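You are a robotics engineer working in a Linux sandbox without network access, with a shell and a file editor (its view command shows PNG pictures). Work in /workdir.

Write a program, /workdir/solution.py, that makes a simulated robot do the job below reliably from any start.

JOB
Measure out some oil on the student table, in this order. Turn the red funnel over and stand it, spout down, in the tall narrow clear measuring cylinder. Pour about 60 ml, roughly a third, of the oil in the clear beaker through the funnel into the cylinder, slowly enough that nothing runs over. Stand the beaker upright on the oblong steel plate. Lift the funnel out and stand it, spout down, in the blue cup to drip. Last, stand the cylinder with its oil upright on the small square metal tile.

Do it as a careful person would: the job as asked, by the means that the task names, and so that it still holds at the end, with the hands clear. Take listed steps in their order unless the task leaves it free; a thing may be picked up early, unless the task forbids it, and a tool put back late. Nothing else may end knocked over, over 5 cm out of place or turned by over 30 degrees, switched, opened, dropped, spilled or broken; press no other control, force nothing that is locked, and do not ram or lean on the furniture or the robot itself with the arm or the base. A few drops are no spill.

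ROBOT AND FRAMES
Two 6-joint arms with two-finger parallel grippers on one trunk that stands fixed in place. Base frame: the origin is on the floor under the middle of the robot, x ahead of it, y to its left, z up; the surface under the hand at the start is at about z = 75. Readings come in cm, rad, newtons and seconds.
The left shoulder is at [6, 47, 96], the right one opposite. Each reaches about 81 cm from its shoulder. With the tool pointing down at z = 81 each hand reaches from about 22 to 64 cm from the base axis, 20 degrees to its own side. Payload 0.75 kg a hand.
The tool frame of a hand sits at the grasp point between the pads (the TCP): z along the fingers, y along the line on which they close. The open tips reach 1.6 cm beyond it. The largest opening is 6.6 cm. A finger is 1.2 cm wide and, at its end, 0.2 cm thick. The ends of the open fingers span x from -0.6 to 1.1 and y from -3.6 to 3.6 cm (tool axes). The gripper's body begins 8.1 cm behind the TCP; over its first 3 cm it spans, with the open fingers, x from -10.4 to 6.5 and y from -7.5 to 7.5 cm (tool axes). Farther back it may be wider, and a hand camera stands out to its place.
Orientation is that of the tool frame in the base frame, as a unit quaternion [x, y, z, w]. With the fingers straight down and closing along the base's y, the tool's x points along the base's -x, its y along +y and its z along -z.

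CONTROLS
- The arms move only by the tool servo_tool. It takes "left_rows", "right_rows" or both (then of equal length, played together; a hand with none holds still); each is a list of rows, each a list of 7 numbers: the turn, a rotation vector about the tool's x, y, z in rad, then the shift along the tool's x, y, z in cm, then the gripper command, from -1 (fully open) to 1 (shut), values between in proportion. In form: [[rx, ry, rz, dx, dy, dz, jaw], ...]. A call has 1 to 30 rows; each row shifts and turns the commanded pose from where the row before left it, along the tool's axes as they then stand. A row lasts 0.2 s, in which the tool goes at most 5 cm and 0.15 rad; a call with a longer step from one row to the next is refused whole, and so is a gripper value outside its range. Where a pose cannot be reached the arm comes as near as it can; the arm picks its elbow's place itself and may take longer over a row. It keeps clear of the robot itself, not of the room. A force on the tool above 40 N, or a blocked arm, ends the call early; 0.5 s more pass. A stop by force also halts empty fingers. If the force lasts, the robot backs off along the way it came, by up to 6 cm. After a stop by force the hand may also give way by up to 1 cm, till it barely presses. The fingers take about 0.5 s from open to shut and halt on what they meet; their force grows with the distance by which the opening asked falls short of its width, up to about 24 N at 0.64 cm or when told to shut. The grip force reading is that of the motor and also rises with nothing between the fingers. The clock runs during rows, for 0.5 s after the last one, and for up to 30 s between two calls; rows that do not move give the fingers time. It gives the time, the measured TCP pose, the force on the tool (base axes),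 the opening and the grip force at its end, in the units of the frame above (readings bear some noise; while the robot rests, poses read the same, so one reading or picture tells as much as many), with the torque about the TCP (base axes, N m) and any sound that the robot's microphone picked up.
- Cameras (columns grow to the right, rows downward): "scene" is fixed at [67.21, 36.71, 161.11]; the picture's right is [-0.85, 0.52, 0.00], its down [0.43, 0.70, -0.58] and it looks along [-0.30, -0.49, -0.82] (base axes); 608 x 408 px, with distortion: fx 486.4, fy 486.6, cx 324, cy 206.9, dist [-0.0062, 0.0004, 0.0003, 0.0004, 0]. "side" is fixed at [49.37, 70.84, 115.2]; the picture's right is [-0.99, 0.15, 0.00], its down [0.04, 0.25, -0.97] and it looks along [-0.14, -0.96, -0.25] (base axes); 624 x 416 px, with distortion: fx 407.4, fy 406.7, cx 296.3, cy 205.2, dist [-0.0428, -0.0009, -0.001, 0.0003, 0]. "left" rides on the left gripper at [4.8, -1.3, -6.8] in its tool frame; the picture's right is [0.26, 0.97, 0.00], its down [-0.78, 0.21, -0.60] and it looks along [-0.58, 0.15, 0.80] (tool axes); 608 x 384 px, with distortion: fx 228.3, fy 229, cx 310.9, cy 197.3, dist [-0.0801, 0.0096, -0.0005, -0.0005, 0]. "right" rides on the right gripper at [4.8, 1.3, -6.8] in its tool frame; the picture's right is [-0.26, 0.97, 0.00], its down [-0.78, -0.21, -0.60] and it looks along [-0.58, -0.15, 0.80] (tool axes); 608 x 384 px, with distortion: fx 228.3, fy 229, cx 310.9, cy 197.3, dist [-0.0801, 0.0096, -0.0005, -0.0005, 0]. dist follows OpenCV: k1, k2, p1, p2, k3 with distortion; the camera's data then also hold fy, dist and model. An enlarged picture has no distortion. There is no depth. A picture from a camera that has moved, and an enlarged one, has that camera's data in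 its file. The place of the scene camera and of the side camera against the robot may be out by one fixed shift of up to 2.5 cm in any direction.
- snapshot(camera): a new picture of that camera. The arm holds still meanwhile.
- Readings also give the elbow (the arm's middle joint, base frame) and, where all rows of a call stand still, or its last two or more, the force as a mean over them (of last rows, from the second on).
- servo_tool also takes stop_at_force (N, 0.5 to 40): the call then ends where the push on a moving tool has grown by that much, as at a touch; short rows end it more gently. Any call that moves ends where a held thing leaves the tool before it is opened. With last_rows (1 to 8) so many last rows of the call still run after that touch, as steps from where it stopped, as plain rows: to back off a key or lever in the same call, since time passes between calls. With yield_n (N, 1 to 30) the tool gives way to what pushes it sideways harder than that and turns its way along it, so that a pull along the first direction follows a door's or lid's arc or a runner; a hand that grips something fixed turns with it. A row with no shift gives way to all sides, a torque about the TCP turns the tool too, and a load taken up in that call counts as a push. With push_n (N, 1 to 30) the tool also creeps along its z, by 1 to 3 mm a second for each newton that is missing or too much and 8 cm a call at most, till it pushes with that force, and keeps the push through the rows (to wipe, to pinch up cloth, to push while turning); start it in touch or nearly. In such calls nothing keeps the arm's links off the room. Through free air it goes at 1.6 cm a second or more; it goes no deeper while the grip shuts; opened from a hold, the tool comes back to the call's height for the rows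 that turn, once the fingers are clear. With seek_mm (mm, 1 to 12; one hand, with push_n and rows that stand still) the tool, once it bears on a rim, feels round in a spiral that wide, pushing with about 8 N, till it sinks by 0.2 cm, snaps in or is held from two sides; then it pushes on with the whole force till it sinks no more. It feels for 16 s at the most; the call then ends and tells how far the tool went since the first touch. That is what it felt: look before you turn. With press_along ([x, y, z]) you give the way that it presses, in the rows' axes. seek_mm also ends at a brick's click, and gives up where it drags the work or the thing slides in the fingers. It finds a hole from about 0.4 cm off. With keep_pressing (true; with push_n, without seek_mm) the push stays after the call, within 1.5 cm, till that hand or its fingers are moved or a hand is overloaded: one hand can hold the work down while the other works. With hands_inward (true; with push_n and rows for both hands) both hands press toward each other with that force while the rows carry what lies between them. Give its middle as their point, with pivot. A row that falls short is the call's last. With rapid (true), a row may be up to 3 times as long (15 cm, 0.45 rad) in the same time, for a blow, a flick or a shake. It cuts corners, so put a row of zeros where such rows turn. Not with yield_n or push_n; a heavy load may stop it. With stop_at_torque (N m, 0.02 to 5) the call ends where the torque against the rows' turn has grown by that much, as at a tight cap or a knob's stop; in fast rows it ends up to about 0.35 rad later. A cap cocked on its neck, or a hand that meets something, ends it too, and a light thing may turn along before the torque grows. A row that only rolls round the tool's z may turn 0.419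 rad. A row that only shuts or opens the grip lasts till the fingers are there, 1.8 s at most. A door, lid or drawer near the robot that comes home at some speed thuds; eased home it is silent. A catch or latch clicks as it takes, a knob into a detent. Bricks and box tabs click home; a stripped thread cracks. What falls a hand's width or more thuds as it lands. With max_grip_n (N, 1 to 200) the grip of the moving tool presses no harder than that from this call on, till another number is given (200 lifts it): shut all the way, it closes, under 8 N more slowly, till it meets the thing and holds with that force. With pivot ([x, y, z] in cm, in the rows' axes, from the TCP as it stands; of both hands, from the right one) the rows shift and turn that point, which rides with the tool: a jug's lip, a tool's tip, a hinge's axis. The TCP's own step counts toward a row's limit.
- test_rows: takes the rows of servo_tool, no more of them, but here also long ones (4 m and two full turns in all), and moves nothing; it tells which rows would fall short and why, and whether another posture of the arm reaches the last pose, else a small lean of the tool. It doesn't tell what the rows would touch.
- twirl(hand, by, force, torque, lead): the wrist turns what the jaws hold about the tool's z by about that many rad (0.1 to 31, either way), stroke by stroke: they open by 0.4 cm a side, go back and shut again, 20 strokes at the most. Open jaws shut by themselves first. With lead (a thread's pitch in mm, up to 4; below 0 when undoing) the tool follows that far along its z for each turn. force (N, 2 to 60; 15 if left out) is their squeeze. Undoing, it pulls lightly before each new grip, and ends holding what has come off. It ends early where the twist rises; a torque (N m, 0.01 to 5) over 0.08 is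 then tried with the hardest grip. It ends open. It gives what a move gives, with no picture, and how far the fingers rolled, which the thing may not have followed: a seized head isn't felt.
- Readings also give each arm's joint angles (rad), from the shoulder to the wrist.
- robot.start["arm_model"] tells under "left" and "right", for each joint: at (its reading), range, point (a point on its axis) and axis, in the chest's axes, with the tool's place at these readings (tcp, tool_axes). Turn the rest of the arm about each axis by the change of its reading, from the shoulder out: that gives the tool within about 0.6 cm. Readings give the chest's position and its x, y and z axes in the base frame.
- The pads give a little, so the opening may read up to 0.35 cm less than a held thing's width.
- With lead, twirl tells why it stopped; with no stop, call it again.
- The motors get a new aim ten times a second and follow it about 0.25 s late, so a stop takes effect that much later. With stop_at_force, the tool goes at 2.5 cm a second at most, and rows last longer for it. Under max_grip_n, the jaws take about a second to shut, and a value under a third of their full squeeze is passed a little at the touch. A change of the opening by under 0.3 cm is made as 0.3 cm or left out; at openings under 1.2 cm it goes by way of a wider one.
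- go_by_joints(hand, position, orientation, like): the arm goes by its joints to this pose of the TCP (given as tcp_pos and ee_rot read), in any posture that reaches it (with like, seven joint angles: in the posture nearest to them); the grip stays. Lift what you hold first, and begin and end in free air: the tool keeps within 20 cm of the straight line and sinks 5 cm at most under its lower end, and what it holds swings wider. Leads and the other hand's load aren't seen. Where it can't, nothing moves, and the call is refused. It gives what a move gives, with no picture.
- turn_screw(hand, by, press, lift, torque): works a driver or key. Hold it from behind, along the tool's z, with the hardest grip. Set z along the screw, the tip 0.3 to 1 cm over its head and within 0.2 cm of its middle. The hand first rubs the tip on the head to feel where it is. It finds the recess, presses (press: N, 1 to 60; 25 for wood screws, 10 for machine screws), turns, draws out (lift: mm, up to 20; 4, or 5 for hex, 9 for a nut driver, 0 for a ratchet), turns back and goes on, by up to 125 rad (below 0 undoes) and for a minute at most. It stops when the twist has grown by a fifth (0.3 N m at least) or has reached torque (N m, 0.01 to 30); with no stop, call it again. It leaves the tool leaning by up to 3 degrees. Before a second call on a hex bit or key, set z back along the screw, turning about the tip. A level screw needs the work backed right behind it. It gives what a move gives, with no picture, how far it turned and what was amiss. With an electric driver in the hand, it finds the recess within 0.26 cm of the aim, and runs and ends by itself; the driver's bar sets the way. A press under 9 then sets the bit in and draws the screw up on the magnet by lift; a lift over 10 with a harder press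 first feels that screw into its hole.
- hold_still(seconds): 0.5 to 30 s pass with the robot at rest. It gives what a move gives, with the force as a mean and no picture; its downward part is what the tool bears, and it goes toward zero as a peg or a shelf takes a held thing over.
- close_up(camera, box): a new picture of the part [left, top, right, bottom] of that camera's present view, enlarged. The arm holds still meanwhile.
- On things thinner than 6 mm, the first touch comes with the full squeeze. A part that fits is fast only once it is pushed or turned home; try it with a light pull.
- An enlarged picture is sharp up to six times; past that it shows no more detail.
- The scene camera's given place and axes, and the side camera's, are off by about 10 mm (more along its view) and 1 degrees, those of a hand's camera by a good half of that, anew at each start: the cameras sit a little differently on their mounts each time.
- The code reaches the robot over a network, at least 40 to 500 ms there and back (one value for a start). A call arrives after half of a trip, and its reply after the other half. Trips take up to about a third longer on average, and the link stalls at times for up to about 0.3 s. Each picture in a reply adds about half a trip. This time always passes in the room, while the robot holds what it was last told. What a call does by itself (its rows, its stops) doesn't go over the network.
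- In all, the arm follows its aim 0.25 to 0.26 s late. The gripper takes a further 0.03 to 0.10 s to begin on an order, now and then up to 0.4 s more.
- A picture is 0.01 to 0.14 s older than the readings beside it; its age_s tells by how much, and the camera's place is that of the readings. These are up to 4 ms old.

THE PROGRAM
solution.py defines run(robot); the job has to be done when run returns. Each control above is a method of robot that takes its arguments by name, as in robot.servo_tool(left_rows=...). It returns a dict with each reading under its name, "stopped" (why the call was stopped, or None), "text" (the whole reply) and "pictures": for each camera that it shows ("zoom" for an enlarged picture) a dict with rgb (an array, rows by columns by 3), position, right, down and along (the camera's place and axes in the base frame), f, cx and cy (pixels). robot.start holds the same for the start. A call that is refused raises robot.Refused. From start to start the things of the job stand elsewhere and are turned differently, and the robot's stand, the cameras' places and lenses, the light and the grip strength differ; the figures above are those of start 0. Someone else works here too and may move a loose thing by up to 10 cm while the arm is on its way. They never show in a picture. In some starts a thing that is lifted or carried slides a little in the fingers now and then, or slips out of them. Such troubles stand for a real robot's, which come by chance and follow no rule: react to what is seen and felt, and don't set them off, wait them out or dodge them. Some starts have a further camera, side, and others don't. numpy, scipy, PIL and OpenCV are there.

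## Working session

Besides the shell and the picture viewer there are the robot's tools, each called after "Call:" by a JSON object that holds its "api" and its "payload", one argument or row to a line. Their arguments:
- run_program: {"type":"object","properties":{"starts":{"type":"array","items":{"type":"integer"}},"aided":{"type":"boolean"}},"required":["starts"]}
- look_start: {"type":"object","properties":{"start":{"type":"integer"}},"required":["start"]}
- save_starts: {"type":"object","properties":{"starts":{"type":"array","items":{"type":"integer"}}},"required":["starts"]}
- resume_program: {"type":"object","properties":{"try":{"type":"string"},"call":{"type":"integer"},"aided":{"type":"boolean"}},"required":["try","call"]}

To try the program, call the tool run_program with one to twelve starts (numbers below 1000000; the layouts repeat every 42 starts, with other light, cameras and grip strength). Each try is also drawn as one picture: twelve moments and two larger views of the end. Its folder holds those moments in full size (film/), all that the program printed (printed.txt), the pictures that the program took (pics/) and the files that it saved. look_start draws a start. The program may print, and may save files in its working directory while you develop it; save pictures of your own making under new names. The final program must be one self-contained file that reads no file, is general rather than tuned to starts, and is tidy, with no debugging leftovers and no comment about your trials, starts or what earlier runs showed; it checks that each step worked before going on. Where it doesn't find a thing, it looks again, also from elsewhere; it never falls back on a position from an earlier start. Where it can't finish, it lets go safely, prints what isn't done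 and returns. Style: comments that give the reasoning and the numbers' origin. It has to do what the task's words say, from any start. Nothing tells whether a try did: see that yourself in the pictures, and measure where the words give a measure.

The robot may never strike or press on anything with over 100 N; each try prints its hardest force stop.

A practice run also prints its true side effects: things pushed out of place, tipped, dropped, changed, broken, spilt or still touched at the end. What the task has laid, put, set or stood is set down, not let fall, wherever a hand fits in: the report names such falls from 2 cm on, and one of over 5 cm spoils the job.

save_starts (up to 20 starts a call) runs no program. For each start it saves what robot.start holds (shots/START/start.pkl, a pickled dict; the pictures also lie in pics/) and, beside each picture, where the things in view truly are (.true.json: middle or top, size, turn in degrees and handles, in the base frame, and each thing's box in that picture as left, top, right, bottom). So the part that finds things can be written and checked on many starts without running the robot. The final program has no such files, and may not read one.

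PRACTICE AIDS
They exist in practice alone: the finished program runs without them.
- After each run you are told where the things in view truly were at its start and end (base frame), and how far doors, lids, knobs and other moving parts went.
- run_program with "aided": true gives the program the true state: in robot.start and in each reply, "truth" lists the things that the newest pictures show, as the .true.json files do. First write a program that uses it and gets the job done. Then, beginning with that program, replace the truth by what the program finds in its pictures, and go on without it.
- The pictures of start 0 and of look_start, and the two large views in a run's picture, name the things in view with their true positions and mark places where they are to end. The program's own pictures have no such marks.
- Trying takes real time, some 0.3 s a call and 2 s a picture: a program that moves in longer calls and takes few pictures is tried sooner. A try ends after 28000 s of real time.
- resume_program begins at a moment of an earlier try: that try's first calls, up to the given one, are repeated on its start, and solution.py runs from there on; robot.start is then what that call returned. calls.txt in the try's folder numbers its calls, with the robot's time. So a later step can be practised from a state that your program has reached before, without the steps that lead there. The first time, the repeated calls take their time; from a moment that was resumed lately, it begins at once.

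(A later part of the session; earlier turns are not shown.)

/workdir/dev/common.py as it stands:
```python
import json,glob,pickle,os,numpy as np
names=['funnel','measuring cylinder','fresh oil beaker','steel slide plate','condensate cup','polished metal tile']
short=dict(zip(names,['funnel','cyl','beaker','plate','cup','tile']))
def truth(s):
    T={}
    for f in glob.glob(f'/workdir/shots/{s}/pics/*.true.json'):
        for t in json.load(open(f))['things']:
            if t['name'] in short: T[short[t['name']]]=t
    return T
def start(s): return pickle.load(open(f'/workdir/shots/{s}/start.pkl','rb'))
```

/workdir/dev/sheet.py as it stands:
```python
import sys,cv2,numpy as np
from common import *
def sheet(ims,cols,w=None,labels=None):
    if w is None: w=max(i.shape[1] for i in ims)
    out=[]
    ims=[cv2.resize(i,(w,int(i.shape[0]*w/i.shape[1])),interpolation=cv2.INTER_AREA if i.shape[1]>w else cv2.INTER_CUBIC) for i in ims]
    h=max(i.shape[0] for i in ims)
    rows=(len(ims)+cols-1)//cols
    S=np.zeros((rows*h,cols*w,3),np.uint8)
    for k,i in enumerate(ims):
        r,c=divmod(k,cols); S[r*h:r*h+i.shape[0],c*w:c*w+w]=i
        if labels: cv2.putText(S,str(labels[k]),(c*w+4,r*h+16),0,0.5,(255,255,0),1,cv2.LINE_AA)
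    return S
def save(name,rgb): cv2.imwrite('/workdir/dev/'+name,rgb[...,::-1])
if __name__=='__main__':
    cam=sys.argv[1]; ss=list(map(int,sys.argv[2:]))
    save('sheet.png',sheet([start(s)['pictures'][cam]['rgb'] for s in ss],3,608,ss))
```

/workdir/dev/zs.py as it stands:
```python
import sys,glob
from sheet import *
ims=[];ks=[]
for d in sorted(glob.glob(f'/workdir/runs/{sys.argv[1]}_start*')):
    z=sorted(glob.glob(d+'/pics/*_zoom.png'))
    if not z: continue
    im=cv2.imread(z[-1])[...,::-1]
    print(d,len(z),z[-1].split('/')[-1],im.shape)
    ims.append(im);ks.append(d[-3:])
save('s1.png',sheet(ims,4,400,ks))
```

```bash
cd /workdir; sed -n 1560,1830p solution.py
```

```text
        for name in ("funnel", "cup"):
            found = [world.candidates([view], name)[0] for view in views]
            places = np.array([T[:3, 3] for _, T in found])
            supports = np.array([max(support, 0.01) for support, _ in found])
            agreeing = (length(places[:, None] - places) < 8) * supports ** 3  # 6 degrees at 70 cm are about 8 cm
            weights = agreeing[agreeing.sum(1).argmax()]
            world.put(name, at(weights @ places / weights.sum()), STANDING * [4, 4, 1, 1, 1, 0.01])
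        self.track(views + views, ["funnel", "cup"], 0.7)
        for name in PLAINEST_FIRST:
            if name in world.anchor and world.support(views, name, world.pose(name)[None], 1.0, 1.0)[0] > 0.4:
                world.lost.discard(name)
            else:
                self.locate(views, name)
        self.first_places = [world.place(name) for name in THINGS if name not in world.lost]

    def find_lost(self, views, least):
        world = self.world
        standing = [name for name in PLAINEST_FIRST if name not in world.lost and name not in world.holder]
        self.track(views, standing)
        world.lost |= {name for name in standing if absent([world.fit(view, name) for view in views])}
        for name in ("cup", "plate", "tile", "cylinder", "funnel", "beaker"):  # each after what it may stand on
            if name in world.lost:
                self.locate(views, name, least)

    def look_around(self):
        """Looks for the lost things from where the hands are, and then from new places around where they last were."""
        world = self.world
        self.find_lost([self.view(hand) for hand in HANDS], 1.05)  # two pictures mislead more easily than four
        if not world.lost:
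            return

        def whereabouts(name):
            if name in world.holder:
                return self.marks(name, raised(world.pose(name), -3))
            # A thing is moved by 10 cm at the most.  For one never seen, the hands look at the middle of their reach.
            centre = world.place(name) * [1, 1, 0] if name in world.anchor else [48, 4, 0]
            return ring(10.0, TABLE + 4, np.arange(6) * np.pi / 3)[0] + centre
        points, views = np.vstack([whereabouts(name) for name in sorted(world.lost)]), []
        for hand in self.free_hands():
            places = []
            for _ in range(4 // len(self.free_hands())):
                self.watch(hand, points, (0.5, 1.0), unlike=places)
                places.append(self.tool(hand)[:3, 3])
                views.append(self.view(hand))
        self.find_lost(views, 0.85)
        # Before a dark background a glass hardly shows.  If the fingers hold it and felt no slide, it sits as it did.
        unmoved = world.lost.intersection(world.holder, GLASSES) - self.slid
        world.lost -= unmoved
        self.rechecked |= unmoved
        if world.lost:
            raise Trouble(f"not found: {', '.join(sorted(world.lost))}")


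# ---------------------------------------------------------------------------
# The job
# ---------------------------------------------------------------------------

HOVER = 7.0  # how far back from a grip the hand stops to look
# How far a thing is raised to come free: the funnel's spout reaches 8.6 cm down into the cup.
LIFT = {"funnel": 10.0, "beaker": 4.5, "cylinder": 4.5}
WANTED = 60.0  # ml
LEVEL_BIAS = 0.07  # gauged against known volumes, the oil's level reads this much too low (1 ml)
POUR_TILTS = np.radians([0, 16, 32, 46, 58, 70])


class Job(Workplace):
    def __init__(self, robot):
        super().__init__(robot)
        self.grips = dict.fromkeys(HANDS, BY_WAIST)  # the kind of grip that each hand last went for
        self.tries = collections.Counter()           # how often each step has been begun
        self.poured = 0.0
        self.pouring_over = False

    # -- rating picks and places, by (wrist bend, grip, heading) --

    def rate_picks(self, planner, name, grips):
        T = planner.things[name] @ HEADINGS @ grips.poses[:, None]
        merit, q = planner.rate(np.stack([grips.backed(T, HOVER), grips.backed(T, 3.0), T, raised(T, LIFT[name] / 2),
                                          raised(T, LIFT[name])], -3), opening=grips.opening, target=name)
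        if grips is BY_RIM:
            merit[..., self.near_tab(bearing(HEADINGS[:, :3, 0]))] = -np.inf
        return merit - grips.penalties[:, None] - 0.2 * np.nan_to_num(travel(q[..., 0, :], planner.start)), q

    def near_tab(self, angles):
        """Whether a pinch at these angles about the funnel's axis would come within 3 cm of its tab."""
        return np.abs(wrap(angles[:, None] - self.world.tab_places())).min(1) < 0.6

    def rate_places(self, hand, name, grips, goal, poses=None):
        """Rates setting a thing down at goal and drawing back; poses stand in for the grips' own."""
        planner = self.planner(hand)
        planner.things[name] = goal
        poses = (grips.poses if poses is None else poses)[:, None]
        T, free = goal @ HEADINGS @ poses, goal @ HEADINGS @ release_pose(grips, poses)
        return planner.rate(np.stack([raised(T, LIFT[name]), raised(T, LIFT[name] / 2), T, grips.backed(free, 3.0),
                                      grips.backed(free, HOVER)], -3), opening=grips.opening, target=name)

    def rate_held_place(self, name, goal):
        """The same for the grip as it is, by (wrist bend, landing, heading); a later landing is only a last resort."""
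        hand, grip = self.world.holder[name], invert(self.world.in_hand(name))
        merit, q = self.rate_places(hand, name, self.grips[hand], goal, landings(self.grips[hand], grip) @ grip)
        merit -= 20 * np.arange(merit.shape[1])[:, None]
        return merit - 0.7 * np.nan_to_num(travel(q[..., 0, :], self.planner(hand).start)), q

    # -- picking and placing --

    def pick(self, name, grips, outlook):
        """Lifts a thing.  outlook(hand) gives, for each grip, the merit of what is to follow with it."""
        hands = self.free_hands()
        rated = [self.rate_picks(self.planner(hand), name, grips) for hand in hands]
        merits = np.array([merit + np.reshape(outlook(hand), (-1, 1)) for hand, (merit, _) in zip(hands, rated)])
        choices = self.ranked(merits)
        if not choices:
            raise Trouble(f"no hand can get at the {name}")
        which = choices[0][0]
        hand, q = hands[which], rated[which][1]
        (bend, grip, heading), way = self.choose(hand, merits[which], q)
        self.watch(OTHER[hand], self.marks(name), (0.5, 0.9), q[bend, grip, heading, :3], way)
        self.grip(hand, grips.opening)
        self.go_near(hand, way, name)
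        self.close_in(hand, name, grips, HEADINGS[heading] @ grips.poses[grip])
        self.glide(hand, raised(self.tool(hand), LIFT[name]), 0.2)
        self.check_hold(name)

    def close_in(self, hand, name, grips, grip):
        """Brings the fingers onto a thing in three steps, aiming anew from a picture before each, and shuts them."""
        world = self.world
        self.grips[hand] = grips
        for back, within in ((4.7, 0.3), (2.4, 0.15)):
            self.confirm([hand], name)
            self.glide(hand, grips.backed(world.pose(name) @ grip, back), settle=within)
        if name == "beaker":  # from this near its oil's height shows well
            world.gauge_beaker([self.view(hand)], 0.6)
        self.look(hand)
        self.glide(hand, world.pose(name) @ grip, 0.12)
        self.grip(hand, 0.0, 5)
        if not grips.widths[0] < self.arms[hand].opening < grips.widths[1]:
            if name not in world.holder:
                world.lost.add(name)
            raise Trouble(f"the {name} is not between the fingers")
        world.hand_over(name, hand)
        world.loosen(name, 0.2 * LOOSE)  # the pads draw it into line
        self.rechecked.discard(name)

    def holds(self, hand):
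        """Whether the fingers are shut on something; even the funnel's wall reads 0.2 cm."""
        return self.arms[hand].jaw > 0.99 and self.arms[hand].opening > 0.1

    def check_hold(self, name, *others):
        """Sees where a thing, which may slide or drop, now sits in the fingers, and that others are in place."""
        hand = self.world.holder[name]
        if not self.holds(hand):
            raise Trouble(f"the {name} has slipped out")
        self.confirm([hand, OTHER[hand]], *others)

    def set_down(self, name, support=None, spot=None):
        """Carries a held thing over its support, or a spot on the table, and sets it down there."""
        world = self.world
        hand = world.holder[name]
        supports = [support] if support else []

        def goal():
            return self.seat(support) if support else spot
        merits, q = self.rate_held_place(name, goal())
        choice, way = self.choose(hand, merits, q)
        landing, heading = landings(self.grips[hand], invert(world.in_hand(name)))[choice[1]], HEADINGS[choice[2]]

        def tool_at(height):
            return raised(goal() @ heading @ landing @ invert(world.in_hand(name)), height)
        marks = np.vstack([self.marks(name, goal()), *map(self.marks, supports)])
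        self.watch(OTHER[hand], marks, (0.4, 0.75), q[choice][:3], way)
        self.go_near(hand, way, support or name)
        self.check_hold(name, *supports)
        self.glide(hand, tool_at(LIFT[name]), settle=0.3)
        self.glide(hand, tool_at(1.5), settle=0.15)
        self.check_hold(name)
        # Heights are known to about 2 mm: a glass is pressed that far home, the funnel settles by itself.
        self.glide(hand, tool_at(0.2 if name == "funnel" else -0.2), 0.08)
        self.let_go(name, goal() @ heading)

    def let_go(self, name, T):
        """Opens on a thing that stands at T, and sees it stay there as the fingers draw back."""
        world = self.world
        hand = world.holder[name]
        grips = self.grips[hand]
        pose = T @ release_pose(grips, invert(T) @ self.tool(hand))
        self.grip(hand, grips.opening, 5)
        world.put(name, T, 0.2 * LOOSE if name == "funnel" else 0.3 * STANDING)
        if grips is BY_FOOT:
            # The open fingers barely clear the beaker.  If it comes along, it is slid back, and they go lower.
            for sink in (0.3, 0.7, 1.1):
                self.glide(hand, raised(pose, -sink), 0.1)
                self.glide(hand, raised(grips.backed(pose, 2.4), -sink), 0.1)
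                if name in self.look(OTHER[hand], hand)[0] and length(world.place(name) - T[:3, 3]) < 1.3:
                    break
                world.put(name, T, 0.3 * STANDING)
            else:
                self.glide(hand, grips.backed(pose, 3.0), 0.1)
        self.glide(hand, grips.backed(pose, HOVER), 0.2)
        self.confirm([OTHER[hand]], name)
        self.grip(hand, FULL_OPENING)

    def move(self, name, grips, support=None, spot=None):
        """Stands a glass on a slab or at a spot."""
        if name not in self.world.holder:
            goal = self.seat(support) if support else spot
            self.pick(name, grips, lambda hand: self.rate_places(hand, name, grips, goal)[0].max((0, 2)))
        self.set_down(name, support, spot)

    def free_spots(self, name):
        """Places on the bare table among the things of the job, where nothing else lies, nearest first."""
        world = self.world
        spots = np.array([[x, y, TABLE] for x in range(28, 60, 2) for y in range(-14, 30, 2)], float)
        things = [other for other in world.anchor if other not in world.holder]
        hull = cv2.convexHull(np.float32(self.first_places + [world.place(other) for other in things])[:, :2].copy())
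        room = np.min([distance_to(other, apply(invert(world.pose(other)), spots)) - (2 if other in SLAB else 6)
                       for other in things if other != name], 0)
        inside = np.array([cv2.pointPolygonTest(hull, tuple(spot[:2]), True) for spot in spots])
        spots = spots[(room > PROFILE[name][0, 1]) & (inside > -3)]
        return at(spots[np.argsort(length(spots - world.place(name)))])

    # -- the funnel --

    def funnel_into(self, vessel):
        """Stands the funnel spout down in a vessel, from wherever and however it lies now."""
        world = self.world

        def seats(hand):
            # A hand that cannot reach the vessel can still pass the funnel on, at a cost.
            return np.maximum(self.rate_places(hand, "funnel", BY_RIM, self.seat(vessel))[0].max((0, 2)), -8)
        if "funnel" not in world.holder:
            if any(self.ranked(self.rate_picks(self.planner(hand), "funnel", BY_RIM)[0]) for hand in HANDS):
                self.pick("funnel", BY_RIM, seats)
            else:
                # On its mouth it offers only the spout, but fingers on the spout cannot enter the
                # vessel, so the other hand will take it over by the rim.
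                self.pick("funnel", BY_SPOUT, lambda hand: seats(OTHER[hand]).max())
        for _ in range(2):
            giver = world.holder["funnel"]
            if self.grips[giver] is BY_SPOUT or not self.ranked(self.rate_held_place("funnel", self.seat(vessel))[0]):
                self.pass_funnel(giver, seats(OTHER[giver]))
        self.set_down("funnel", vessel)

    def pass_funnel(self, giver, outlook):
        """The other hand takes the funnel over by its rim, in the air; outlook holds a merit for each grip."""
        world, taker, rng, count = self.world, OTHER[giver], self.rng, 5000
        give, take, grips = self.planner(giver), self.planner(taker), self.grips[giver]
        take.things.pop("funnel")
        # The funnel is shown mouth up, leaning toward the taker, in the space between the two arms.
        places = rng.uniform([27, -8, 108], [45, 12, 122], (count, 3)) * [1, SIDE[taker], 1]
        toward = bearing(SHOULDER[taker] - places) + rng.uniform(-0.8, 0.8, count)
        lean, spin = rng.uniform(0, 0.9 if grips is BY_SPOUT else 0.3, count), rng.uniform(-np.pi, np.pi, count)
        shown = at(places) @ turn(Z, toward) @ turn(Y, lean) @ turn(X, np.pi) @ turn(Z, spin)
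        held = shown @ invert(world.in_hand("funnel"))
        merit_a, qa = give.rate(np.stack([held, grips.backed(held, HOVER)], 1), opening=grips.opening)
        around, which = rng.uniform(-0.9, 0.9, count), rng.integers(len(BY_RIM.poses), size=count)
        pinch = turn(Z, around - spin) @ BY_RIM.poses[which]
        taken = shown @ pinch
        merit_b, qb = take.rate(np.stack([BY_RIM.backed(taken, HOVER), taken], 1), opening=BY_RIM.opening)
        merit_a -= 0.4 * np.nan_to_num(travel(qa[..., 0, :], give.start))
        merit_b -= 0.4 * np.nan_to_num(travel(qb[..., 0, :], take.start))
        qa, qb = qa[merit_a.argmax(0), np.arange(count)], qb[merit_b.argmax(0), np.arange(count)]
        merits = merit_a.max(0) + merit_b.max(0) + (outlook - BY_RIM.penalties)[which]
        merits -= 3 * np.abs(np.sin(lean) * np.sin(around))  # its weight should not twist the pinch
        merits[self.near_tab(around - spin)] = -np.inf
        for best, in self.ranked(merits):
            if gap_between(give.spheres(qa[best, 0], grips.opening), take.spheres(qb[best, 1], BY_RIM.opening)) > 3:
                break
        else:
            raise Trouble("no way to hand the funnel over")
        self.watch(taker, apply(shown[best], surface_spheres("funnel")[::5, :3]), (0.0, 0.6), [qa[best, 0]])
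        self.go(giver, qa[best, 0])
```

```bash
cd /workdir; sed -n 1830,2102p solution.py
```

```text
        self.go(giver, qa[best, 0])
        self.check_hold("funnel")
        self.grip(taker, BY_RIM.opening)
        slid = at(world.place("funnel") - shown[best, :3, 3]) @ shown[best] @ invert(world.pose("funnel"))
        if length(world.place("funnel") - places[best]) > 3 or length(to_six(slid)[3:]) > 0.25:
            raise Trouble("the funnel has slid in the fingers")
        self.go(taker, qb[best, 0])
        self.close_in(taker, "funnel", BY_RIM, pinch[best])
        self.draw_back(giver)
        self.check_hold("funnel")

    def draw_back(self, hand):
        """Opens a hand and takes it back along the way it came."""
        grips = self.grips[hand]
        self.grip(hand, grips.opening)
        self.glide(hand, grips.backed(self.tool(hand), HOVER))
        self.grip(hand, FULL_OPENING)

    # -- pouring --

    @staticmethod
    def pour_poses(mouth, heading, tilts):
        """Beaker poses that pour along heading (a turn about z) into the funnel whose mouth is at that place."""
        # Slow oil runs back 2 to 3 cm along the glass, so the lip is held only 1 cm short of the
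        # axis; and as low as lets the wall, with a finger under it, pass over the rim.
        height = np.minimum(9 * np.cos(tilts), 4.8 / np.tan(np.maximum(tilts, 0.01))) + 2.4
        return at(mouth) @ heading @ shift(-1.0, 0, height) @ turn(Y, tilts) @ shift(-radius("beaker", 9.0), 0, -9.0)

    def rate_pours(self, hand, poses, cylinder):
        """Merits (bend, grip, twist, heading), postures and twists of pouring into a cylinder with that pose."""
        planner = self.planner(hand)
        funnel = raised(cylinder, FUNNEL_REST["cylinder"]) @ turn(Y, np.pi)
        if not self.rests("funnel", "cylinder"):
            planner.things.update(cylinder=cylinder, funnel=funnel)
        planner.things.pop("beaker", None)
        angles = np.radians([-120, -90, -60, -30, 30, 60, 90, 120])
        beaker, twists = self.pour_poses(funnel[:3, 3], HEADINGS[:, None], POUR_TILTS), turn(Z, angles)
        merit, q = planner.rate(beaker @ (twists @ poses[:, None])[:, :, None, None], opening=6.3)
        gap = planner.gap_to_things(moved_spheres(beaker, surface_spheres("beaker")), ["funnel"]).min(1)
        merit[..., gap < 0.8] = -np.inf
        # Poured by rolling the hand, the oil's weight cannot swing the beaker about the pads.
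        return merit - 1.5 * np.abs(np.cos(angles))[:, None], q, twists

    def pouring_hand(self):
        """The hand that has both the beaker and the plate nearer."""
        places = np.array([self.world.place("beaker"), self.world.place("plate")])
        return min(HANDS, key=lambda hand: length(places - SHOULDER[hand]).max())

    def ease_of_pour(self, place):
        """The merit of pouring into the cylinder if it stands at that place."""
        return self.rate_pours(self.pouring_hand(), BY_FOOT.poses[::2], at(place))[0].max()

    def bring_cylinder_near(self):
        """Stands the cylinder nearer if the hand that serves the beaker and the plate cannot pour into it with ease."""
        place = self.world.place("cylinder")
        held, ease = "cylinder" in self.world.holder, self.ease_of_pour(place)
        if ease > -4.5 and not held:  # below that merit the joints have little room left for corrections
            return
        # Pouring is easy up to 64 cm from the shoulder.
        shoulder = SHOULDER[self.pouring_hand()]
        spots = [T for T in self.free_spots("cylinder") if length((T[:3, 3] - shoulder)[:2]) < 64][:24:2]
        merits = [self.ease_of_pour(T[:3, 3]) - 0.1 * length(T[:3, 3] - place) for T in spots]
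        if spots and (held or max(merits) > ease + 0.5):
            self.move("cylinder", BY_WAIST, spot=spots[np.argmax(merits)])

    def pour(self):
        """Takes the beaker over the funnel, with the other hand where it sees the cylinder from the side, and pours."""
        world = self.world
        cylinder = at(world.place("cylinder"))
        if "beaker" not in world.holder:
            if np.isinf(self.ease_of_pour(world.place("cylinder"))):
                return self.funnel_into("cup")  # out of the way, so that the cylinder can be brought back within reach
            self.pick("beaker", BY_FOOT, lambda hand: self.rate_pours(hand, BY_FOOT.poses, cylinder)[0].max((0, 2, 3))
                      + self.rate_places(hand, "beaker", BY_FOOT, self.seat("plate"))[0].max((0, 2)))
        hand = world.holder["beaker"]
        grip = invert(world.in_hand("beaker"))
        if grip[2, 3] > 4.5:  # it has slid: a finger that near the lip would get into the stream
            return self.put_away()
        facing = turn(Z, -bearing(grip[:3, 2]))
        merits, q, twists = self.rate_pours(hand, (facing @ grip)[None], cylinder)
        choice, way = self.choose(hand, merits - 0.5 * np.nan_to_num(travel(q[..., 0, :], self.planner(hand).start)), q)
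        spin, heading = twists[choice[2]] @ facing, HEADINGS[choice[3]]
        foot = self.marks("cylinder")[:4]
        gauge = np.vstack([foot, foot + 7 * UP])
        beaker = self.marks("beaker", self.pour_poses(world.place("funnel"), heading, 0.0))
        # What matters most to see is the oil's level, so its marks count twice.
        marks = np.vstack([gauge, gauge, self.marks("funnel")[:4], beaker[::2]])
        self.watch(OTHER[hand], marks, (0.25, 0.55), q[choice], way)
        self.go_near(hand, way, "funnel")
        self.check_hold("beaker", "funnel", "cylinder")
        # Near the end of its reach the arm cannot make up for a beaker that has swung in the fingers.
        now = self.rate_pours(hand, (facing @ invert(world.in_hand("beaker")))[None], cylinder)[0]
        if now[choice] < merits[choice] - 4:
            raise Trouble("the beaker has swung in the fingers")
        self.dose(hand, heading, spin)

    def dose(self, hand, heading, spin):
        """Tips the beaker step by step, while the other hand reads the oil's level in enlarged pictures."""
        world, other, tilt = self.world, OTHER[hand], 0.0

        def tool_at(tilts):
            return self.pour_poses(world.place("funnel"), heading, tilts) @ spin @ invert(world.in_hand("beaker"))

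        def tip(goal, pace):
            nonlocal tilt
            path = self.planner(hand).along(tool_at(np.linspace(tilt, goal, 2 + int(abs(goal - tilt) / 0.02))[1:]))
            tilt = goal
            self.follow(hand, path, pace)
        view, foot = self.view(other), self.marks("cylinder")[:4]
        corners = view.project(apply(invert(world.camera(view)), np.vstack([foot - 2 * UP, foot + 11 * UP])))
        box = np.append(np.maximum(corners.min(0) - 8, 0), np.minimum(corners.max(0) + 8, view.rgb.shape[1::-1]))

        def zoom():
            return self.view(other, self.robot.close_up(camera=other, box=box.astype(int).tolist())["pictures"]["zoom"])
        self.glide(hand, tool_at(0.0), settle=0.3)
        tip(0.4, 0.3)  # even a beaker 0.85 full holds its oil up to here
        before, known, earlier = zoom(), max(world.fill["cylinder"], FLOOR), self.poured
        world.sight([before], "cylinder")
        oil = np.interp(world.fill["beaker"], LEVELS, volumes("beaker")) + earlier

        def note(poured):
            self.poured = poured
            world.fill["cylinder"] = np.interp(poured, volumes("cylinder"), LEVELS) - LEVEL_BIAS
            world.fill["beaker"] = np.interp(oil - poured, volumes("beaker"), LEVELS)

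        def measure():
            self.robot.hold_still(seconds=4.0)  # the funnel drains
            note(np.interp(oil_level(world, before, zoom(), known) + LEVEL_BIAS, LEVELS, volumes("cylinder")))
        try:
            # Should the level fail to show, what the tilted beaker can hold ends the pour, 20 ml late.
            least, calibrated = oil - WANTED - 20, False
            while self.poured < WANTED - 3 and beaker_holds(tilt) > max(least, 15) + 1:
                # No step can overshoot: it frees 30 ml at the most, and less than is still missing.
                left = max(beaker_holds(tilt) - min(30.0, 0.9 * (WANTED - self.poured)), least)
                tilts = np.linspace(1.45, 0.1, 136)
                tip(np.interp(left, beaker_holds(tilts), tilts), 0.1)
                for _ in range(5):
                    last = self.poured
                    measure()
                    if self.poured < last + 3 or self.poured > WANTED - 3:
                        break
                if self.poured > earlier + 8 and not calibrated:  # the first oil shows how far the tilt is off
                    least, calibrated = beaker_holds(tilt) + self.poured - WANTED - 20, True
        finally:
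            last, let_out = self.poured, oil - beaker_holds(tilt)
            if self.holds(hand):
                self.glide(hand, tool_at(max(tilt - 0.2, 0.0)), 0.3)
                tilt = max(tilt - 0.2, 0.0)
                tip(0.0, 0.3)
                measure()
        # One reading can be wrong, so the last two are held against what the tilt must have let out.
        note(np.median([last, self.poured, let_out]))
        self.pouring_over = self.poured > last - 10  # else the reading that ended it was the wrong one
        world.gauge_beaker([self.view(hand)], 0.6)

    # -- the whole --

    def rests(self, name, support):
        """Whether the thing was last seen standing on the slab or in the vessel."""
        world = self.world
        if {name, support} & (world.lost | set(world.holder)):
            return False
        T, seat = world.pose(name), self.seat(support)
        return length(T[:3, 3] - seat[:3, 3]) < (1.4 if support in SLAB else 2.5) and T[2, 2] * seat[2, 2] > 0.9

    def set_up(self):
        if "funnel" not in self.world.holder:
            self.bring_cylinder_near()
        self.funnel_into("cylinder")

    def steps_left(self):
        """What is still to do, in its order: the words, the things it may have in hand, and what does it."""
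        steps = [
            (self.pouring_over or self.rests("funnel", "cylinder"),
             "stand the funnel in the cylinder", {"funnel", "cylinder"}, self.set_up),
            (self.pouring_over, "pour the oil", {"beaker"}, self.pour),
            (self.rests("beaker", "plate"),
             "stand the beaker on the plate", {"beaker"}, lambda: self.move("beaker", BY_FOOT, "plate")),
            (self.rests("funnel", "cup"), "stand the funnel in the cup", {"funnel"}, lambda: self.funnel_into("cup")),
            (self.rests("cylinder", "tile"),
             "stand the cylinder on the tile", {"cylinder"}, lambda: self.move("cylinder", BY_WAIST, "tile"))]
        return [step[1:] for step in steps if not step[0]]

    def next_step(self):
        words, things, action = self.steps_left()[0]
        self.whim = min(0.25 * self.tries[words], 1.0)
        self.tries[words] += 1
        # Every fourth try at a step begins from empty hands, since the grip may be what is amiss.
        if set(self.world.holder) - (things if self.tries[words] % 4 else set()):
            self.put_away()
        else:
            action()

    def recover(self):
        """After a trouble: notes what has dropped, draws empty hands back and finds what is lost."""
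        world = self.world
        self.sync()
        for name, hand in list(world.holder.items()):
            if not self.holds(hand):
                world.hand_over(name, None)
                world.lost.add(name)
        for hand in self.free_hands():
            planner = self.planner(hand)
            if planner.gap(planner.start) < 1.5:
                self.attempt(lambda: self.draw_back(hand))
            self.grip(hand, FULL_OPENING)
        if world.lost:
            self.look_around()
        for name in world.holder:
            self.check_hold(name)

    def stand_clear(self):
        """Takes the empty hands up and away, and looks the table over from there."""
        for hand in self.free_hands():
            self.go(hand, overlook(hand, *OVERLOOKS[-1]))
        self.confirm(HANDS)

    def put_away(self):
        """Lets go of whatever is held, at the handiest place where it can stand."""
        world = self.world
        for name, hand in list(world.holder.items()):
            if self.grips[hand] is BY_RIM:
                goals = [(vessel, self.seat(vessel)) for vessel in FUNNEL_REST if vessel not in world.lost]
            else:
                goals = [(None, spot) for spot in self.free_spots(name)[::2]]
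            choices = self.ranked(np.array([self.rate_held_place(name, goal)[0].max()
                                            - 0.2 * length(goal[:3, 3] - world.place(name)) for _, goal in goals]))
            if not choices:
                raise Trouble(f"no place to put the {name} down")
            self.set_down(name, *goals[choices[0][0]])

    def attempt(self, action):
        """Tells whether the action went through."""
        try:
            action()
            return True
        except (Trouble, self.robot.Refused) as trouble:
            print(f"Trouble: {trouble}")
            return False

    def insist(self, action):
        """Tells whether the action went through within four tries, each a little different."""
        for self.whim in (0.0, 0.6, 1.2, 1.8):
            if self.attempt(action):
                return True
        return False

    def work(self):
        """Does the steps in turn, after a trouble from how things stand then; tells whether it got through."""
        calm = self.attempt(self.survey) and not self.world.lost
        for _ in range(20):  # five steps and the last look, with room for over a dozen troubles
            if not (calm or self.insist(self.recover)):
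                break
            if self.steps_left():
                calm = self.attempt(self.next_step)
            else:
                calm = self.attempt(self.stand_clear)
                if calm and not self.steps_left():
                    return True
        return False

    def run(self):
        if not self.work():
            self.insist(self.put_away)
            self.insist(self.stand_clear)
        left = [words for words, _, _ in self.steps_left()]
        if self.pouring_over and abs(self.poured - WANTED) > 10:
            left.append(f"measure out {WANTED:.0f} ml")
        print(f"Poured about {self.poured:.0f} ml.", "Not done: " + "; ".join(left) + "." if left else "All is done.")


def run(robot):
    Job(robot).run()
```

Call:
{"api": "run_program", "payload": {
  "starts": [736,737,738,739,740,741,742,743,744,745,746,747]
}}

```text
start 736: the program ran to its end; ended at 559 s after 269 calls; force stops 0; side effects: none; picture: runs/048_start736/film.png
truly, at the start (base frame, cm): funnel middle [34.2, -9.2, 81.2], turned 96.0 degrees; measuring cylinder middle [38.5, 11.3, 83.5], turned 168.0 degrees; fresh oil beaker middle [31.7, 25.3, 79.5], turned 127.0 degrees; steel slide plate middle [61.3, 28.8, 75.6], turned 58.0 degrees; condensate cup middle [54.9, 5.5, 79.5], turned -41.0 degrees; polished metal tile middle [28.7, 15.8, 75.4], turned 175.0 degrees; exercise sheet middle [40.0, -41.0, 75.0], its own corners [[23.8, -32.7, 75.0], [26.8, -53.5, 75.0], [56.2, -49.3, 75.0], [53.2, -28.5, 75.0]], 100% lying open
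truly, at the end (base frame, cm): funnel middle [55.6, 6.0, 81.9], turned 33.0 degrees; measuring cylinder middle [28.8, 15.5, 84.4], turned 121.0 degrees; valve stand middle [769.3, -208.5, 115.4], turned -90.0 degrees; fresh oil beaker middle [61.6, 28.5, 80.7], turned -145.0 degrees; steel slide plate middle [61.3, 28.8, 75.6], turned 58.0 degrees; condensate cup middle [54.8, 5.5, 79.5], turned -41.0 degrees; polished metal tile middle [28.7, 15.8, 75.4], turned 175.0 degrees; exercise sheet middle [40.0, -41.0, 75.0], its own corners [[23.8, -32.7, 75.0], [26.8, -53.5, 75.0], [56.2, -49.3, 75.0], [53.2, -28.5, 75.0]], 100% lying open
Trouble: the beaker has swung in the fingers
Poured about 59 ml. All is done.

start 737: the program ran to its end; ended at 612 s after 284 calls; force stops 0; side effects: none; picture: runs/048_start737/film.png
truly, at the start (base frame, cm): funnel middle [47.7, -24.9, 81.2], turned -128.0 degrees; measuring cylinder middle [57.2, 10.1, 83.5], turned -134.0 degrees; fresh oil beaker middle [45.4, 20.1, 79.5], turned -144.0 degrees; steel slide plate middle [66.7, 25.7, 75.6], turned 50.0 degrees; condensate cup middle [70.0, -25.2, 79.5], turned -147.0 degrees; polished metal tile middle [55.8, 0.1, 75.4], turned 179.0 degrees
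truly, at the end (base frame, cm): funnel middle [69.4, -24.5, 81.9], turned 140.0 degrees; measuring cylinder middle [55.7, -0.2, 84.4], turned -157.0 degrees; valve stand middle [789.2, -218.7, 115.4], turned -90.0 degrees; fresh oil beaker middle [66.9, 25.4, 80.7], turned -147.0 degrees; steel slide plate middle [66.7, 25.7, 75.6], turned 50.0 degrees; condensate cup middle [69.9, -25.2, 79.5], turned -147.0 degrees; polished metal tile middle [55.8, 0.1, 75.4], turned 179.0 degrees
Poured about 57 ml. All is done.

start 738: the program ran to its end; ended at 590 s after 284 calls; force stops 0; side effects: none; picture: runs/048_start738/film.png
truly, at the start (base frame, cm): funnel middle [36.7, -15.1, 81.2], turned 170.0 degrees; measuring cylinder middle [40.3, 0.8, 83.5], turned 72.0 degrees; fresh oil beaker middle [53.9, 16.3, 79.5], turned 152.0 degrees; steel slide plate middle [57.8, 30.6, 75.6], turned 97.0 degrees; condensate cup middle [52.6, -6.3, 79.5], turned -79.0 degrees; polished metal tile middle [25.7, 10.9, 75.4], turned -35.0 degrees
truly, at the end (base frame, cm): funnel middle [51.6, -6.1, 82.0], turned 172.0 degrees; measuring cylinder middle [25.8, 10.5, 84.4], turned 24.0 degrees; valve stand middle [769.2, -208.7, 115.4], turned -90.0 degrees; fresh oil beaker middle [58.2, 30.7, 80.7], turned 168.0 degrees; steel slide plate middle [57.8, 30.6, 75.6], turned 97.0 degrees; condensate cup middle [52.6, -6.3, 79.5], turned -79.0 degrees; polished metal tile middle [25.7, 10.9, 75.4], turned -35.0 degrees; exercise sheet middle [40.0, -41.0, 75.0], its own corners [[23.8, -32.7, 75.0], [26.7, -53.5, 75.0], [56.2, -49.3, 75.0], [53.2, -28.5, 75.0]], 100% lying open
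Trouble: not seen in place: beaker
Poured about 58 ml. All is done.

start 739: the program ran to its end; ended at 536 s after 294 calls; force stops 0; side effects: none; picture: runs/048_start739/film.png
truly, at the start (base frame, cm): funnel middle [37.5, -12.5, 81.2], turned 1.0 degrees; measuring cylinder middle [50.7, -9.5, 83.5], turned -163.0 degrees; fresh oil beaker middle [42.7, 23.9, 79.5], turned 44.0 degrees; steel slide plate middle [56.6, 18.6, 75.6], turned -87.0 degrees; condensate cup middle [59.8, 1.7, 79.5], turned -37.0 degrees; polished metal tile middle [33.1, 7.1, 75.4], turned -33.0 degrees
truly, at the end (base frame, cm): funnel middle [59.0, 0.9, 82.0], turned -139.0 degrees; measuring cylinder middle [33.4, 6.9, 84.4], turned -162.0 degrees; valve stand middle [774.2, -213.7, 115.4], turned -90.0 degrees; fresh oil beaker middle [56.7, 18.4, 80.7], turned 91.0 degrees; steel slide plate middle [56.6, 18.6, 75.6], turned -87.0 degrees; condensate cup middle [59.7, 1.7, 79.5], turned -36.0 degrees; polished metal tile middle [33.1, 7.1, 75.4], turned -33.0 degrees; exercise sheet middle [45.0, -46.0, 75.0], its own corners [[28.8, -37.7, 75.0], [31.7, -58.5, 75.0], [61.2, -54.3, 75.0], [58.2, -33.5, 75.0]], 100% lying open; index card middle [38.0, 52.0, 75.1], turned -86.0 degrees
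Trouble: the beaker has slid in the fingers
Poured about 59 ml. All is done.

start 740: the program ran to its end; ended at 535 s after 268 calls; force stops 0; side effects: none; picture: runs/048_start740/film.png
truly, at the start (base frame, cm): funnel middle [32.5, -6.4, 81.2], turned 162.0 degrees; measuring cylinder middle [47.1, 3.3, 83.5], turned -77.0 degrees; fresh oil beaker middle [50.0, 23.7, 79.5], turned -93.0 degrees; steel slide plate middle [61.8, 37.3, 75.6], turned -169.0 degrees; condensate cup middle [60.4, 3.2, 79.5], turned -122.0 degrees; polished metal tile middle [29.8, 9.3, 75.4], turned -119.0 degrees
truly, at the end (base frame, cm): funnel middle [61.3, 3.7, 82.0], turned 29.0 degrees; measuring cylinder middle [30.1, 8.9, 84.4], turned -125.0 degrees; valve stand middle [774.3, -203.5, 115.4], turned -90.0 degrees; fresh oil beaker middle [62.2, 36.9, 80.7], turned -140.0 degrees; steel slide plate middle [61.8, 37.3, 75.6], turned -169.0 degrees; condensate cup middle [60.4, 3.2, 79.5], turned -122.0 degrees; polished metal tile middle [29.8, 9.3, 75.4], turned -119.0 degrees; exercise sheet middle [45.0, -36.0, 75.0], its own corners [[28.8, -27.7, 75.0], [31.8, -48.5, 75.0], [61.2, -44.3, 75.0], [58.2, -23.5, 75.0]], 100% lying open
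Poured about 63 ml. All is done.

start 741: the program ran to its end; ended at 615 s after 265 calls; force stops 0; side effects: none; picture: runs/048_start741/film.png
truly, at the start (base frame, cm): funnel middle [34.8, -5.3, 81.2], turned 7.0 degrees; measuring cylinder middle [47.1, -0.4, 83.5], turned -62.0 degrees; fresh oil beaker middle [48.8, 13.0, 79.5], turned 41.0 degrees; steel slide plate middle [69.3, 30.0, 75.6], turned -86.0 degrees; condensate cup middle [64.4, 2.5, 79.5], turned -125.0 degrees; polished metal tile middle [31.0, 9.8, 75.4], turned -46.0 degrees
truly, at the end (base frame, cm): funnel middle [64.0, 1.9, 81.9], turned -139.0 degrees; measuring cylinder middle [31.2, 10.1, 84.4], turned -39.0 degrees; valve stand middle [774.3, -203.5, 115.4], turned -90.0 degrees; fresh oil beaker middle [69.8, 29.7, 80.7], turned 5.0 degrees; steel slide plate middle [69.3, 30.0, 75.6], turned -85.0 degrees; condensate cup middle [64.7, 2.6, 79.5], turned -125.0 degrees; polished metal tile middle [31.0, 9.8, 75.4], turned -46.0 degrees; exercise sheet middle [45.0, -36.0, 75.0], its own corners [[28.8, -27.7, 75.0], [31.8, -48.5, 75.0], [61.2, -44.3, 75.0], [58.2, -23.5, 75.0]], 100% lying open
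Poured about 64 ml. All is done.

start 742: the program ran to its end; ended at 466 s after 247 calls; force stops 0; side effects: none; picture: runs/048_start742/film.png
truly, at the start (base frame, cm): funnel middle [36.3, -14.5, 81.2], turned -76.0 degrees; measuring cylinder middle [52.3, 8.1, 83.5], turned -14.0 degrees; fresh oil beaker middle [36.1, 27.2, 79.5], turned 57.0 degrees; steel slide plate middle [60.3, 19.4, 75.6], turned 163.0 degrees; condensate cup middle [53.8, -6.0, 79.5], turned 130.0 degrees; polished metal tile middle [38.8, 12.1, 75.4], turned 90.0 degrees
truly, at the end (base frame, cm): funnel middle [53.3, -6.7, 81.9], turned -125.0 degrees; measuring cylinder middle [39.2, 12.0, 84.4], turned -13.0 degrees; valve stand middle [779.2, -208.7, 115.4], turned -90.0 degrees; fresh oil beaker middle [60.5, 19.3, 80.7], turned 128.0 degrees; steel slide plate middle [60.3, 19.4, 75.6], turned 163.0 degrees; condensate cup middle [53.9, -6.0, 79.5], turned 130.0 degrees; polished metal tile middle [38.8, 12.1, 75.4], turned 90.0 degrees; exercise sheet middle [50.0, -41.0, 75.0], its own corners [[33.8, -32.7, 75.0], [36.7, -53.5, 75.0], [66.2, -49.3, 75.0], [63.2, -28.6, 75.0]], 100% lying open
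Poured about 59 ml. All is done.

start 743: the program ran to its end; ended at 559 s after 269 calls; force stops 0; side effects: none; picture: runs/048_start743/film.png
truly, at the start (base frame, cm): funnel middle [35.4, -13.1, 81.2], turned -64.0 degrees; measuring cylinder middle [48.8, 23.8, 83.5], turned -101.0 degrees; fresh oil beaker middle [39.8, 28.8, 79.5], turned 130.0 degrees; steel slide plate middle [58.5, 21.5, 75.6], turned 90.0 degrees; condensate cup middle [52.7, -4.6, 79.5], turned -146.0 degrees; polished metal tile middle [38.9, 8.3, 75.4], turned -113.0 degrees
truly, at the end (base frame, cm): funnel middle [52.2, -5.3, 81.9], turned -124.0 degrees; measuring cylinder middle [39.1, 8.1, 84.4], turned -131.0 degrees; valve stand middle [774.3, -213.5, 115.4], turned -90.0 degrees; fresh oil beaker middle [58.5, 21.1, 80.7], turned 85.0 degrees; steel slide plate middle [58.5, 21.5, 75.6], turned 91.0 degrees; condensate cup middle [52.7, -4.6, 79.5], turned -146.0 degrees; polished metal tile middle [38.9, 8.3, 75.4], turned -113.0 degrees; exercise sheet middle [45.0, -46.0, 75.0], its own corners [[28.8, -37.7, 75.0], [31.8, -58.5, 75.0], [61.2, -54.3, 75.0], [58.2, -33.5, 75.0]], 100% lying open; index card middle [38.0, 52.0, 75.1], turned -86.0 degrees
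Poured about 62 ml. All is done.

start 744: the program ran to its end; ended at 496 s after 255 calls; force stops 0; side effects: none; picture: runs/048_start744/film.png
truly, at the start (base frame, cm): funnel middle [36.3, -14.8, 81.2], turned -120.0 degrees; measuring cylinder middle [44.2, 1.5, 83.5], turned -25.0 degrees; fresh oil beaker middle [31.3, 20.8, 79.5], turned 139.0 degrees; steel slide plate middle [57.9, 25.3, 75.6], turned 62.0 degrees; condensate cup middle [60.1, 1.6, 79.5], turned 24.0 degrees; polished metal tile middle [29.7, 2.6, 75.4], turned 97.0 degrees
truly, at the end (base frame, cm): funnel middle [59.2, 1.1, 82.0], turned -157.0 degrees; measuring cylinder middle [29.7, 2.6, 84.4], turned -50.0 degrees; valve stand middle [774.3, -213.5, 115.4], turned -90.0 degrees; fresh oil beaker middle [58.1, 25.1, 80.7], turned -161.0 degrees; steel slide plate middle [57.9, 25.3, 75.6], turned 62.0 degrees; condensate cup middle [60.1, 1.5, 79.5], turned 24.0 degrees; polished metal tile middle [29.7, 2.6, 75.4], turned 97.0 degrees; exercise sheet middle [45.0, -46.0, 75.0], its own corners [[28.8, -37.7, 75.0], [31.8, -58.5, 75.0], [61.2, -54.3, 75.0], [58.2, -33.5, 75.0]], 100% lying open; index card middle [38.0, 52.0, 75.1], turned -86.0 degrees
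Poured about 60 ml. All is done.

start 745: the program ran to its end; ended at 532 s after 266 calls; force stops 0; side effects: none; picture: runs/048_start745/film.png
truly, at the start (base frame, cm): funnel middle [37.5, -12.4, 81.2], turned 48.0 degrees; measuring cylinder middle [45.3, 5.8, 83.5], turned 25.0 degrees; fresh oil beaker middle [34.0, 18.5, 79.5], turned -131.0 degrees; steel slide plate middle [67.2, 16.5, 75.6], turned 46.0 degrees; condensate cup middle [63.9, -18.3, 79.5], turned 12.0 degrees; polished metal tile middle [33.0, 3.3, 75.4], turned -174.0 degrees
truly, at the end (base frame, cm): funnel middle [65.0, -18.1, 82.0], turned 4.0 degrees; measuring cylinder middle [33.5, 3.1, 84.4], turned 12.0 degrees; valve stand middle [774.2, -213.7, 115.4], turned -90.0 degrees; fresh oil beaker middle [67.6, 16.2, 80.7], turned -124.0 degrees; steel slide plate middle [67.2, 16.5, 75.6], turned 46.0 degrees; condensate cup middle [64.0, -18.3, 79.5], turned 12.0 degrees; polished metal tile middle [33.0, 3.3, 75.4], turned -174.0 degrees; exercise sheet middle [45.0, -46.0, 75.0], its own corners [[28.8, -37.7, 75.0], [31.7, -58.5, 75.0], [61.2, -54.3, 75.0], [58.2, -33.5, 75.0]], 100% lying open; index card middle [38.0, 52.0, 75.1], turned -86.0 degrees
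Poured about 61 ml. All is done.

start 746: the program ran to its end; ended at 529 s after 276 calls; force stops 0; side effects: none; picture: runs/048_start746/film.png
truly, at the start (base frame, cm): funnel middle [34.5, -11.0, 81.2], turned 180.0 degrees; measuring cylinder middle [51.0, -1.1, 83.5], turned -76.0 degrees; fresh oil beaker middle [34.1, 18.9, 79.5], turned 3.0 degrees; steel slide plate middle [58.3, 19.7, 75.6], turned 125.0 degrees; condensate cup middle [59.1, -14.0, 79.5], turned 91.0 degrees; polished metal tile middle [30.9, 8.5, 75.4], turned -124.0 degrees
truly, at the end (base frame, cm): funnel middle [59.0, -15.1, 82.0], turned -99.0 degrees; measuring cylinder middle [30.7, 8.6, 84.4], turned -98.0 degrees; valve stand middle [774.3, -213.5, 115.4], turned -90.0 degrees; fresh oil beaker middle [58.3, 19.7, 80.7], turned -12.0 degrees; steel slide plate middle [58.3, 19.7, 75.6], turned 125.0 degrees; condensate cup middle [59.1, -14.0, 79.5], turned 91.0 degrees; polished metal tile middle [30.9, 8.5, 75.4], turned -124.0 degrees; exercise sheet middle [45.0, -46.0, 75.0], its own corners [[28.8, -37.7, 75.0], [31.8, -58.5, 75.0], [61.2, -54.3, 75.0], [58.2, -33.5, 75.0]], 100% lying open; index card middle [38.0, 52.0, 75.1], turned -86.0 degrees
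Trouble: the cylinder has slid in the fingers
Poured about 61 ml. All is done.

start 747: the program ran to its end; ended at 531 s after 254 calls; force stops 0; side effects: none; picture: runs/048_start747/film.png
truly, at the start (base frame, cm): funnel middle [50.3, -12.4, 81.2], turned -55.0 degrees; measuring cylinder middle [31.7, 7.1, 83.5], turned -177.0 degrees; valve stand middle [769.3, -213.5, 115.4], turned -90.0 degrees; fresh oil beaker middle [43.8, 28.6, 79.5], turned 36.0 degrees; steel slide plate middle [58.3, 16.1, 75.6], turned -179.0 degrees; condensate cup middle [51.8, 5.3, 79.5], turned 43.0 degrees; polished metal tile middle [40.2, 17.7, 75.4], turned 100.0 degrees
truly, at the end (base frame, cm): funnel middle [51.0, 4.9, 81.9], turned -160.0 degrees; measuring cylinder middle [40.4, 18.0, 84.4], turned -162.0 degrees; valve stand middle [769.3, -213.5, 115.4], turned -90.0 degrees; fresh oil beaker middle [58.8, 16.3, 80.7], turned -12.0 degrees; steel slide plate middle [58.3, 16.1, 75.6], turned -179.0 degrees; condensate cup middle [51.9, 5.2, 79.5], turned 44.0 degrees; polished metal tile middle [40.2, 17.7, 75.4], turned 100.0 degrees; exercise sheet middle [40.0, -46.0, 75.0], its own corners [[23.8, -37.7, 75.0], [26.8, -58.5, 75.0], [56.2, -54.3, 75.0], [53.2, -33.5, 75.0]], 100% lying open; index card middle [33.0, 52.0, 75.1], turned -86.0 degrees
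Poured about 63 ml. All is done.
```

```bash
cd /workdir; cmp solution.py dev/sol_046.py && cmp solution.py runs/048_start747/solution.py && echo "unchanged"; cd dev; python3 zs.py 048 >/dev/null; cd ..; for d in runs/04[678]_start*; do echo "$(basename $d): $(tr '\n' '|' < $d/printed.txt)"; done; grep -nE "open\(|pickle|imwrite|truth|np\.load|np\.save" solution.py; ls runs/048_start747/film | head -20
```

```text
unchanged
046_start712: Poured about 58 ml. All is done.|
046_start713: Poured about 57 ml. All is done.|
046_start714: Poured about 61 ml. All is done.|
046_start715: Trouble: the cylinder has moved|Poured about 59 ml. All is done.|
046_start716: Trouble: the beaker has slid in the fingers|Trouble: the beaker has moved|Trouble: not seen in place: plate|Poured about 62 ml. All is done.|
046_start717: Poured about 62 ml. All is done.|
046_start718: Poured about 58 ml. All is done.|
046_start719: Poured about 59 ml. All is done.|
046_start720: Poured about 57 ml. All is done.|
046_start721: Poured about 60 ml. All is done.|
046_start722: Poured about 57 ml. All is done.|
046_start723: Poured about 58 ml. All is done.|
047_start724: Poured about 57 ml. All is done.|
047_start725: Poured about 59 ml. All is done.|
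047_start726: Trouble: not seen in place: cup|Poured about 62 ml. All is done.|
047_start727: Trouble: not seen in place: beaker|Poured about 59 ml. All is done.|
047_start728: Trouble: the left arm fell short|Poured about 57 ml. All is done.|
047_start729: Poured about 60 ml. All is done.|
047_start730: Poured about 57 ml. All is done.|
047_start731: Poured about 59 ml. All is done.|
047_start732: Trouble: not seen in place: beaker|Trouble: not found: beaker|Poured about 62 ml. All is done.|
047_start733: Poured about 61 ml. All is done.|
047_start734: Trouble: the left arm fell short|Poured about 60 ml. All is done.|
047_start735: Trouble: the beaker has slid in the fingers|Poured about 58 ml. All is done.|
048_start736: Trouble: the beaker has swung in the fingers|Poured about 59 ml. All is done.|
048_start737: Poured about 57 ml. All is done.|
048_start738: Trouble: not seen in place: beaker|Poured about 58 ml. All is done.|
048_start739: Trouble: the beaker has slid in the fingers|Poured about 59 ml. All is done.|
048_start740: Poured about 63 ml. All is done.|
048_start741: Poured about 64 ml. All is done.|
048_start742: Poured about 59 ml. All is done.|
048_start743: Poured about 62 ml. All is done.|
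048_start744: Poured about 60 ml. All is done.|
048_start745: Poured about 61 ml. All is done.|
048_start746: Trouble: the cylinder has slid in the fingers|Poured about 61 ml. All is done.|
048_start747: Poured about 63 ml. All is done.|
00_0s.png
01_44s.png
02_62s.png
03_89s.png
04_119s.png
05_145s.png
06_191s.png
07_230s.png
08_291s.png
09_364s.png
10_430s.png
11_531s.png
```

View /workdir/dev/s1.png

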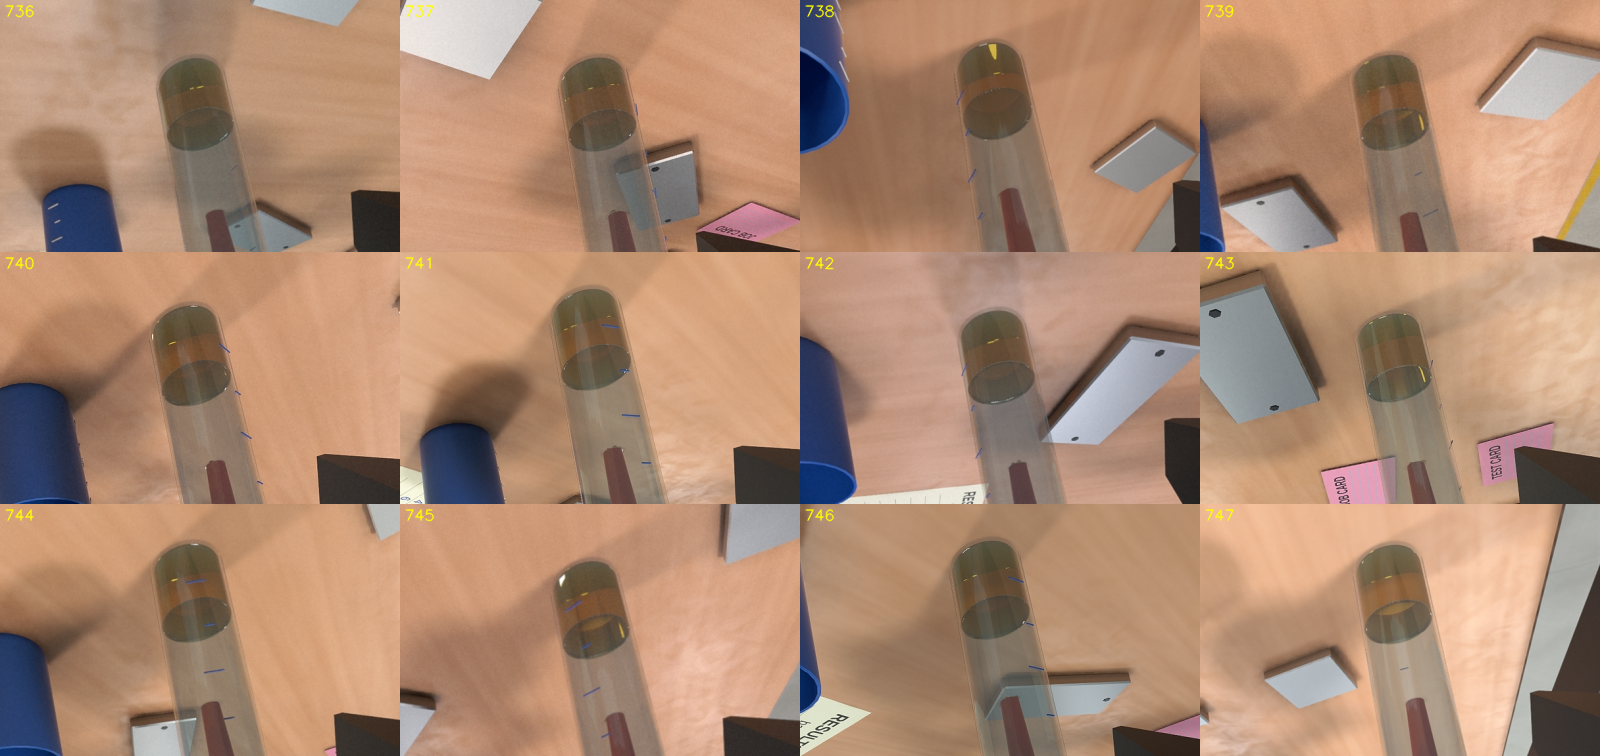

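```bash
cd /workdir/dev; cat > es.py <<'EOF'
import sys,glob
from sheet import *
ims=[];ks=[]
for d in sorted(glob.glob(f'/workdir/runs/{sys.argv[1]}_start*')):
    ims.append(cv2.imread(sorted(glob.glob(d+'/film/11_*.png'))[-1])[...,::-1]);ks.append(d[-3:])
save('s2.png',sheet(ims,3,560,ks))
EOF
python3 es.py 048
```

```text
(no output)
```

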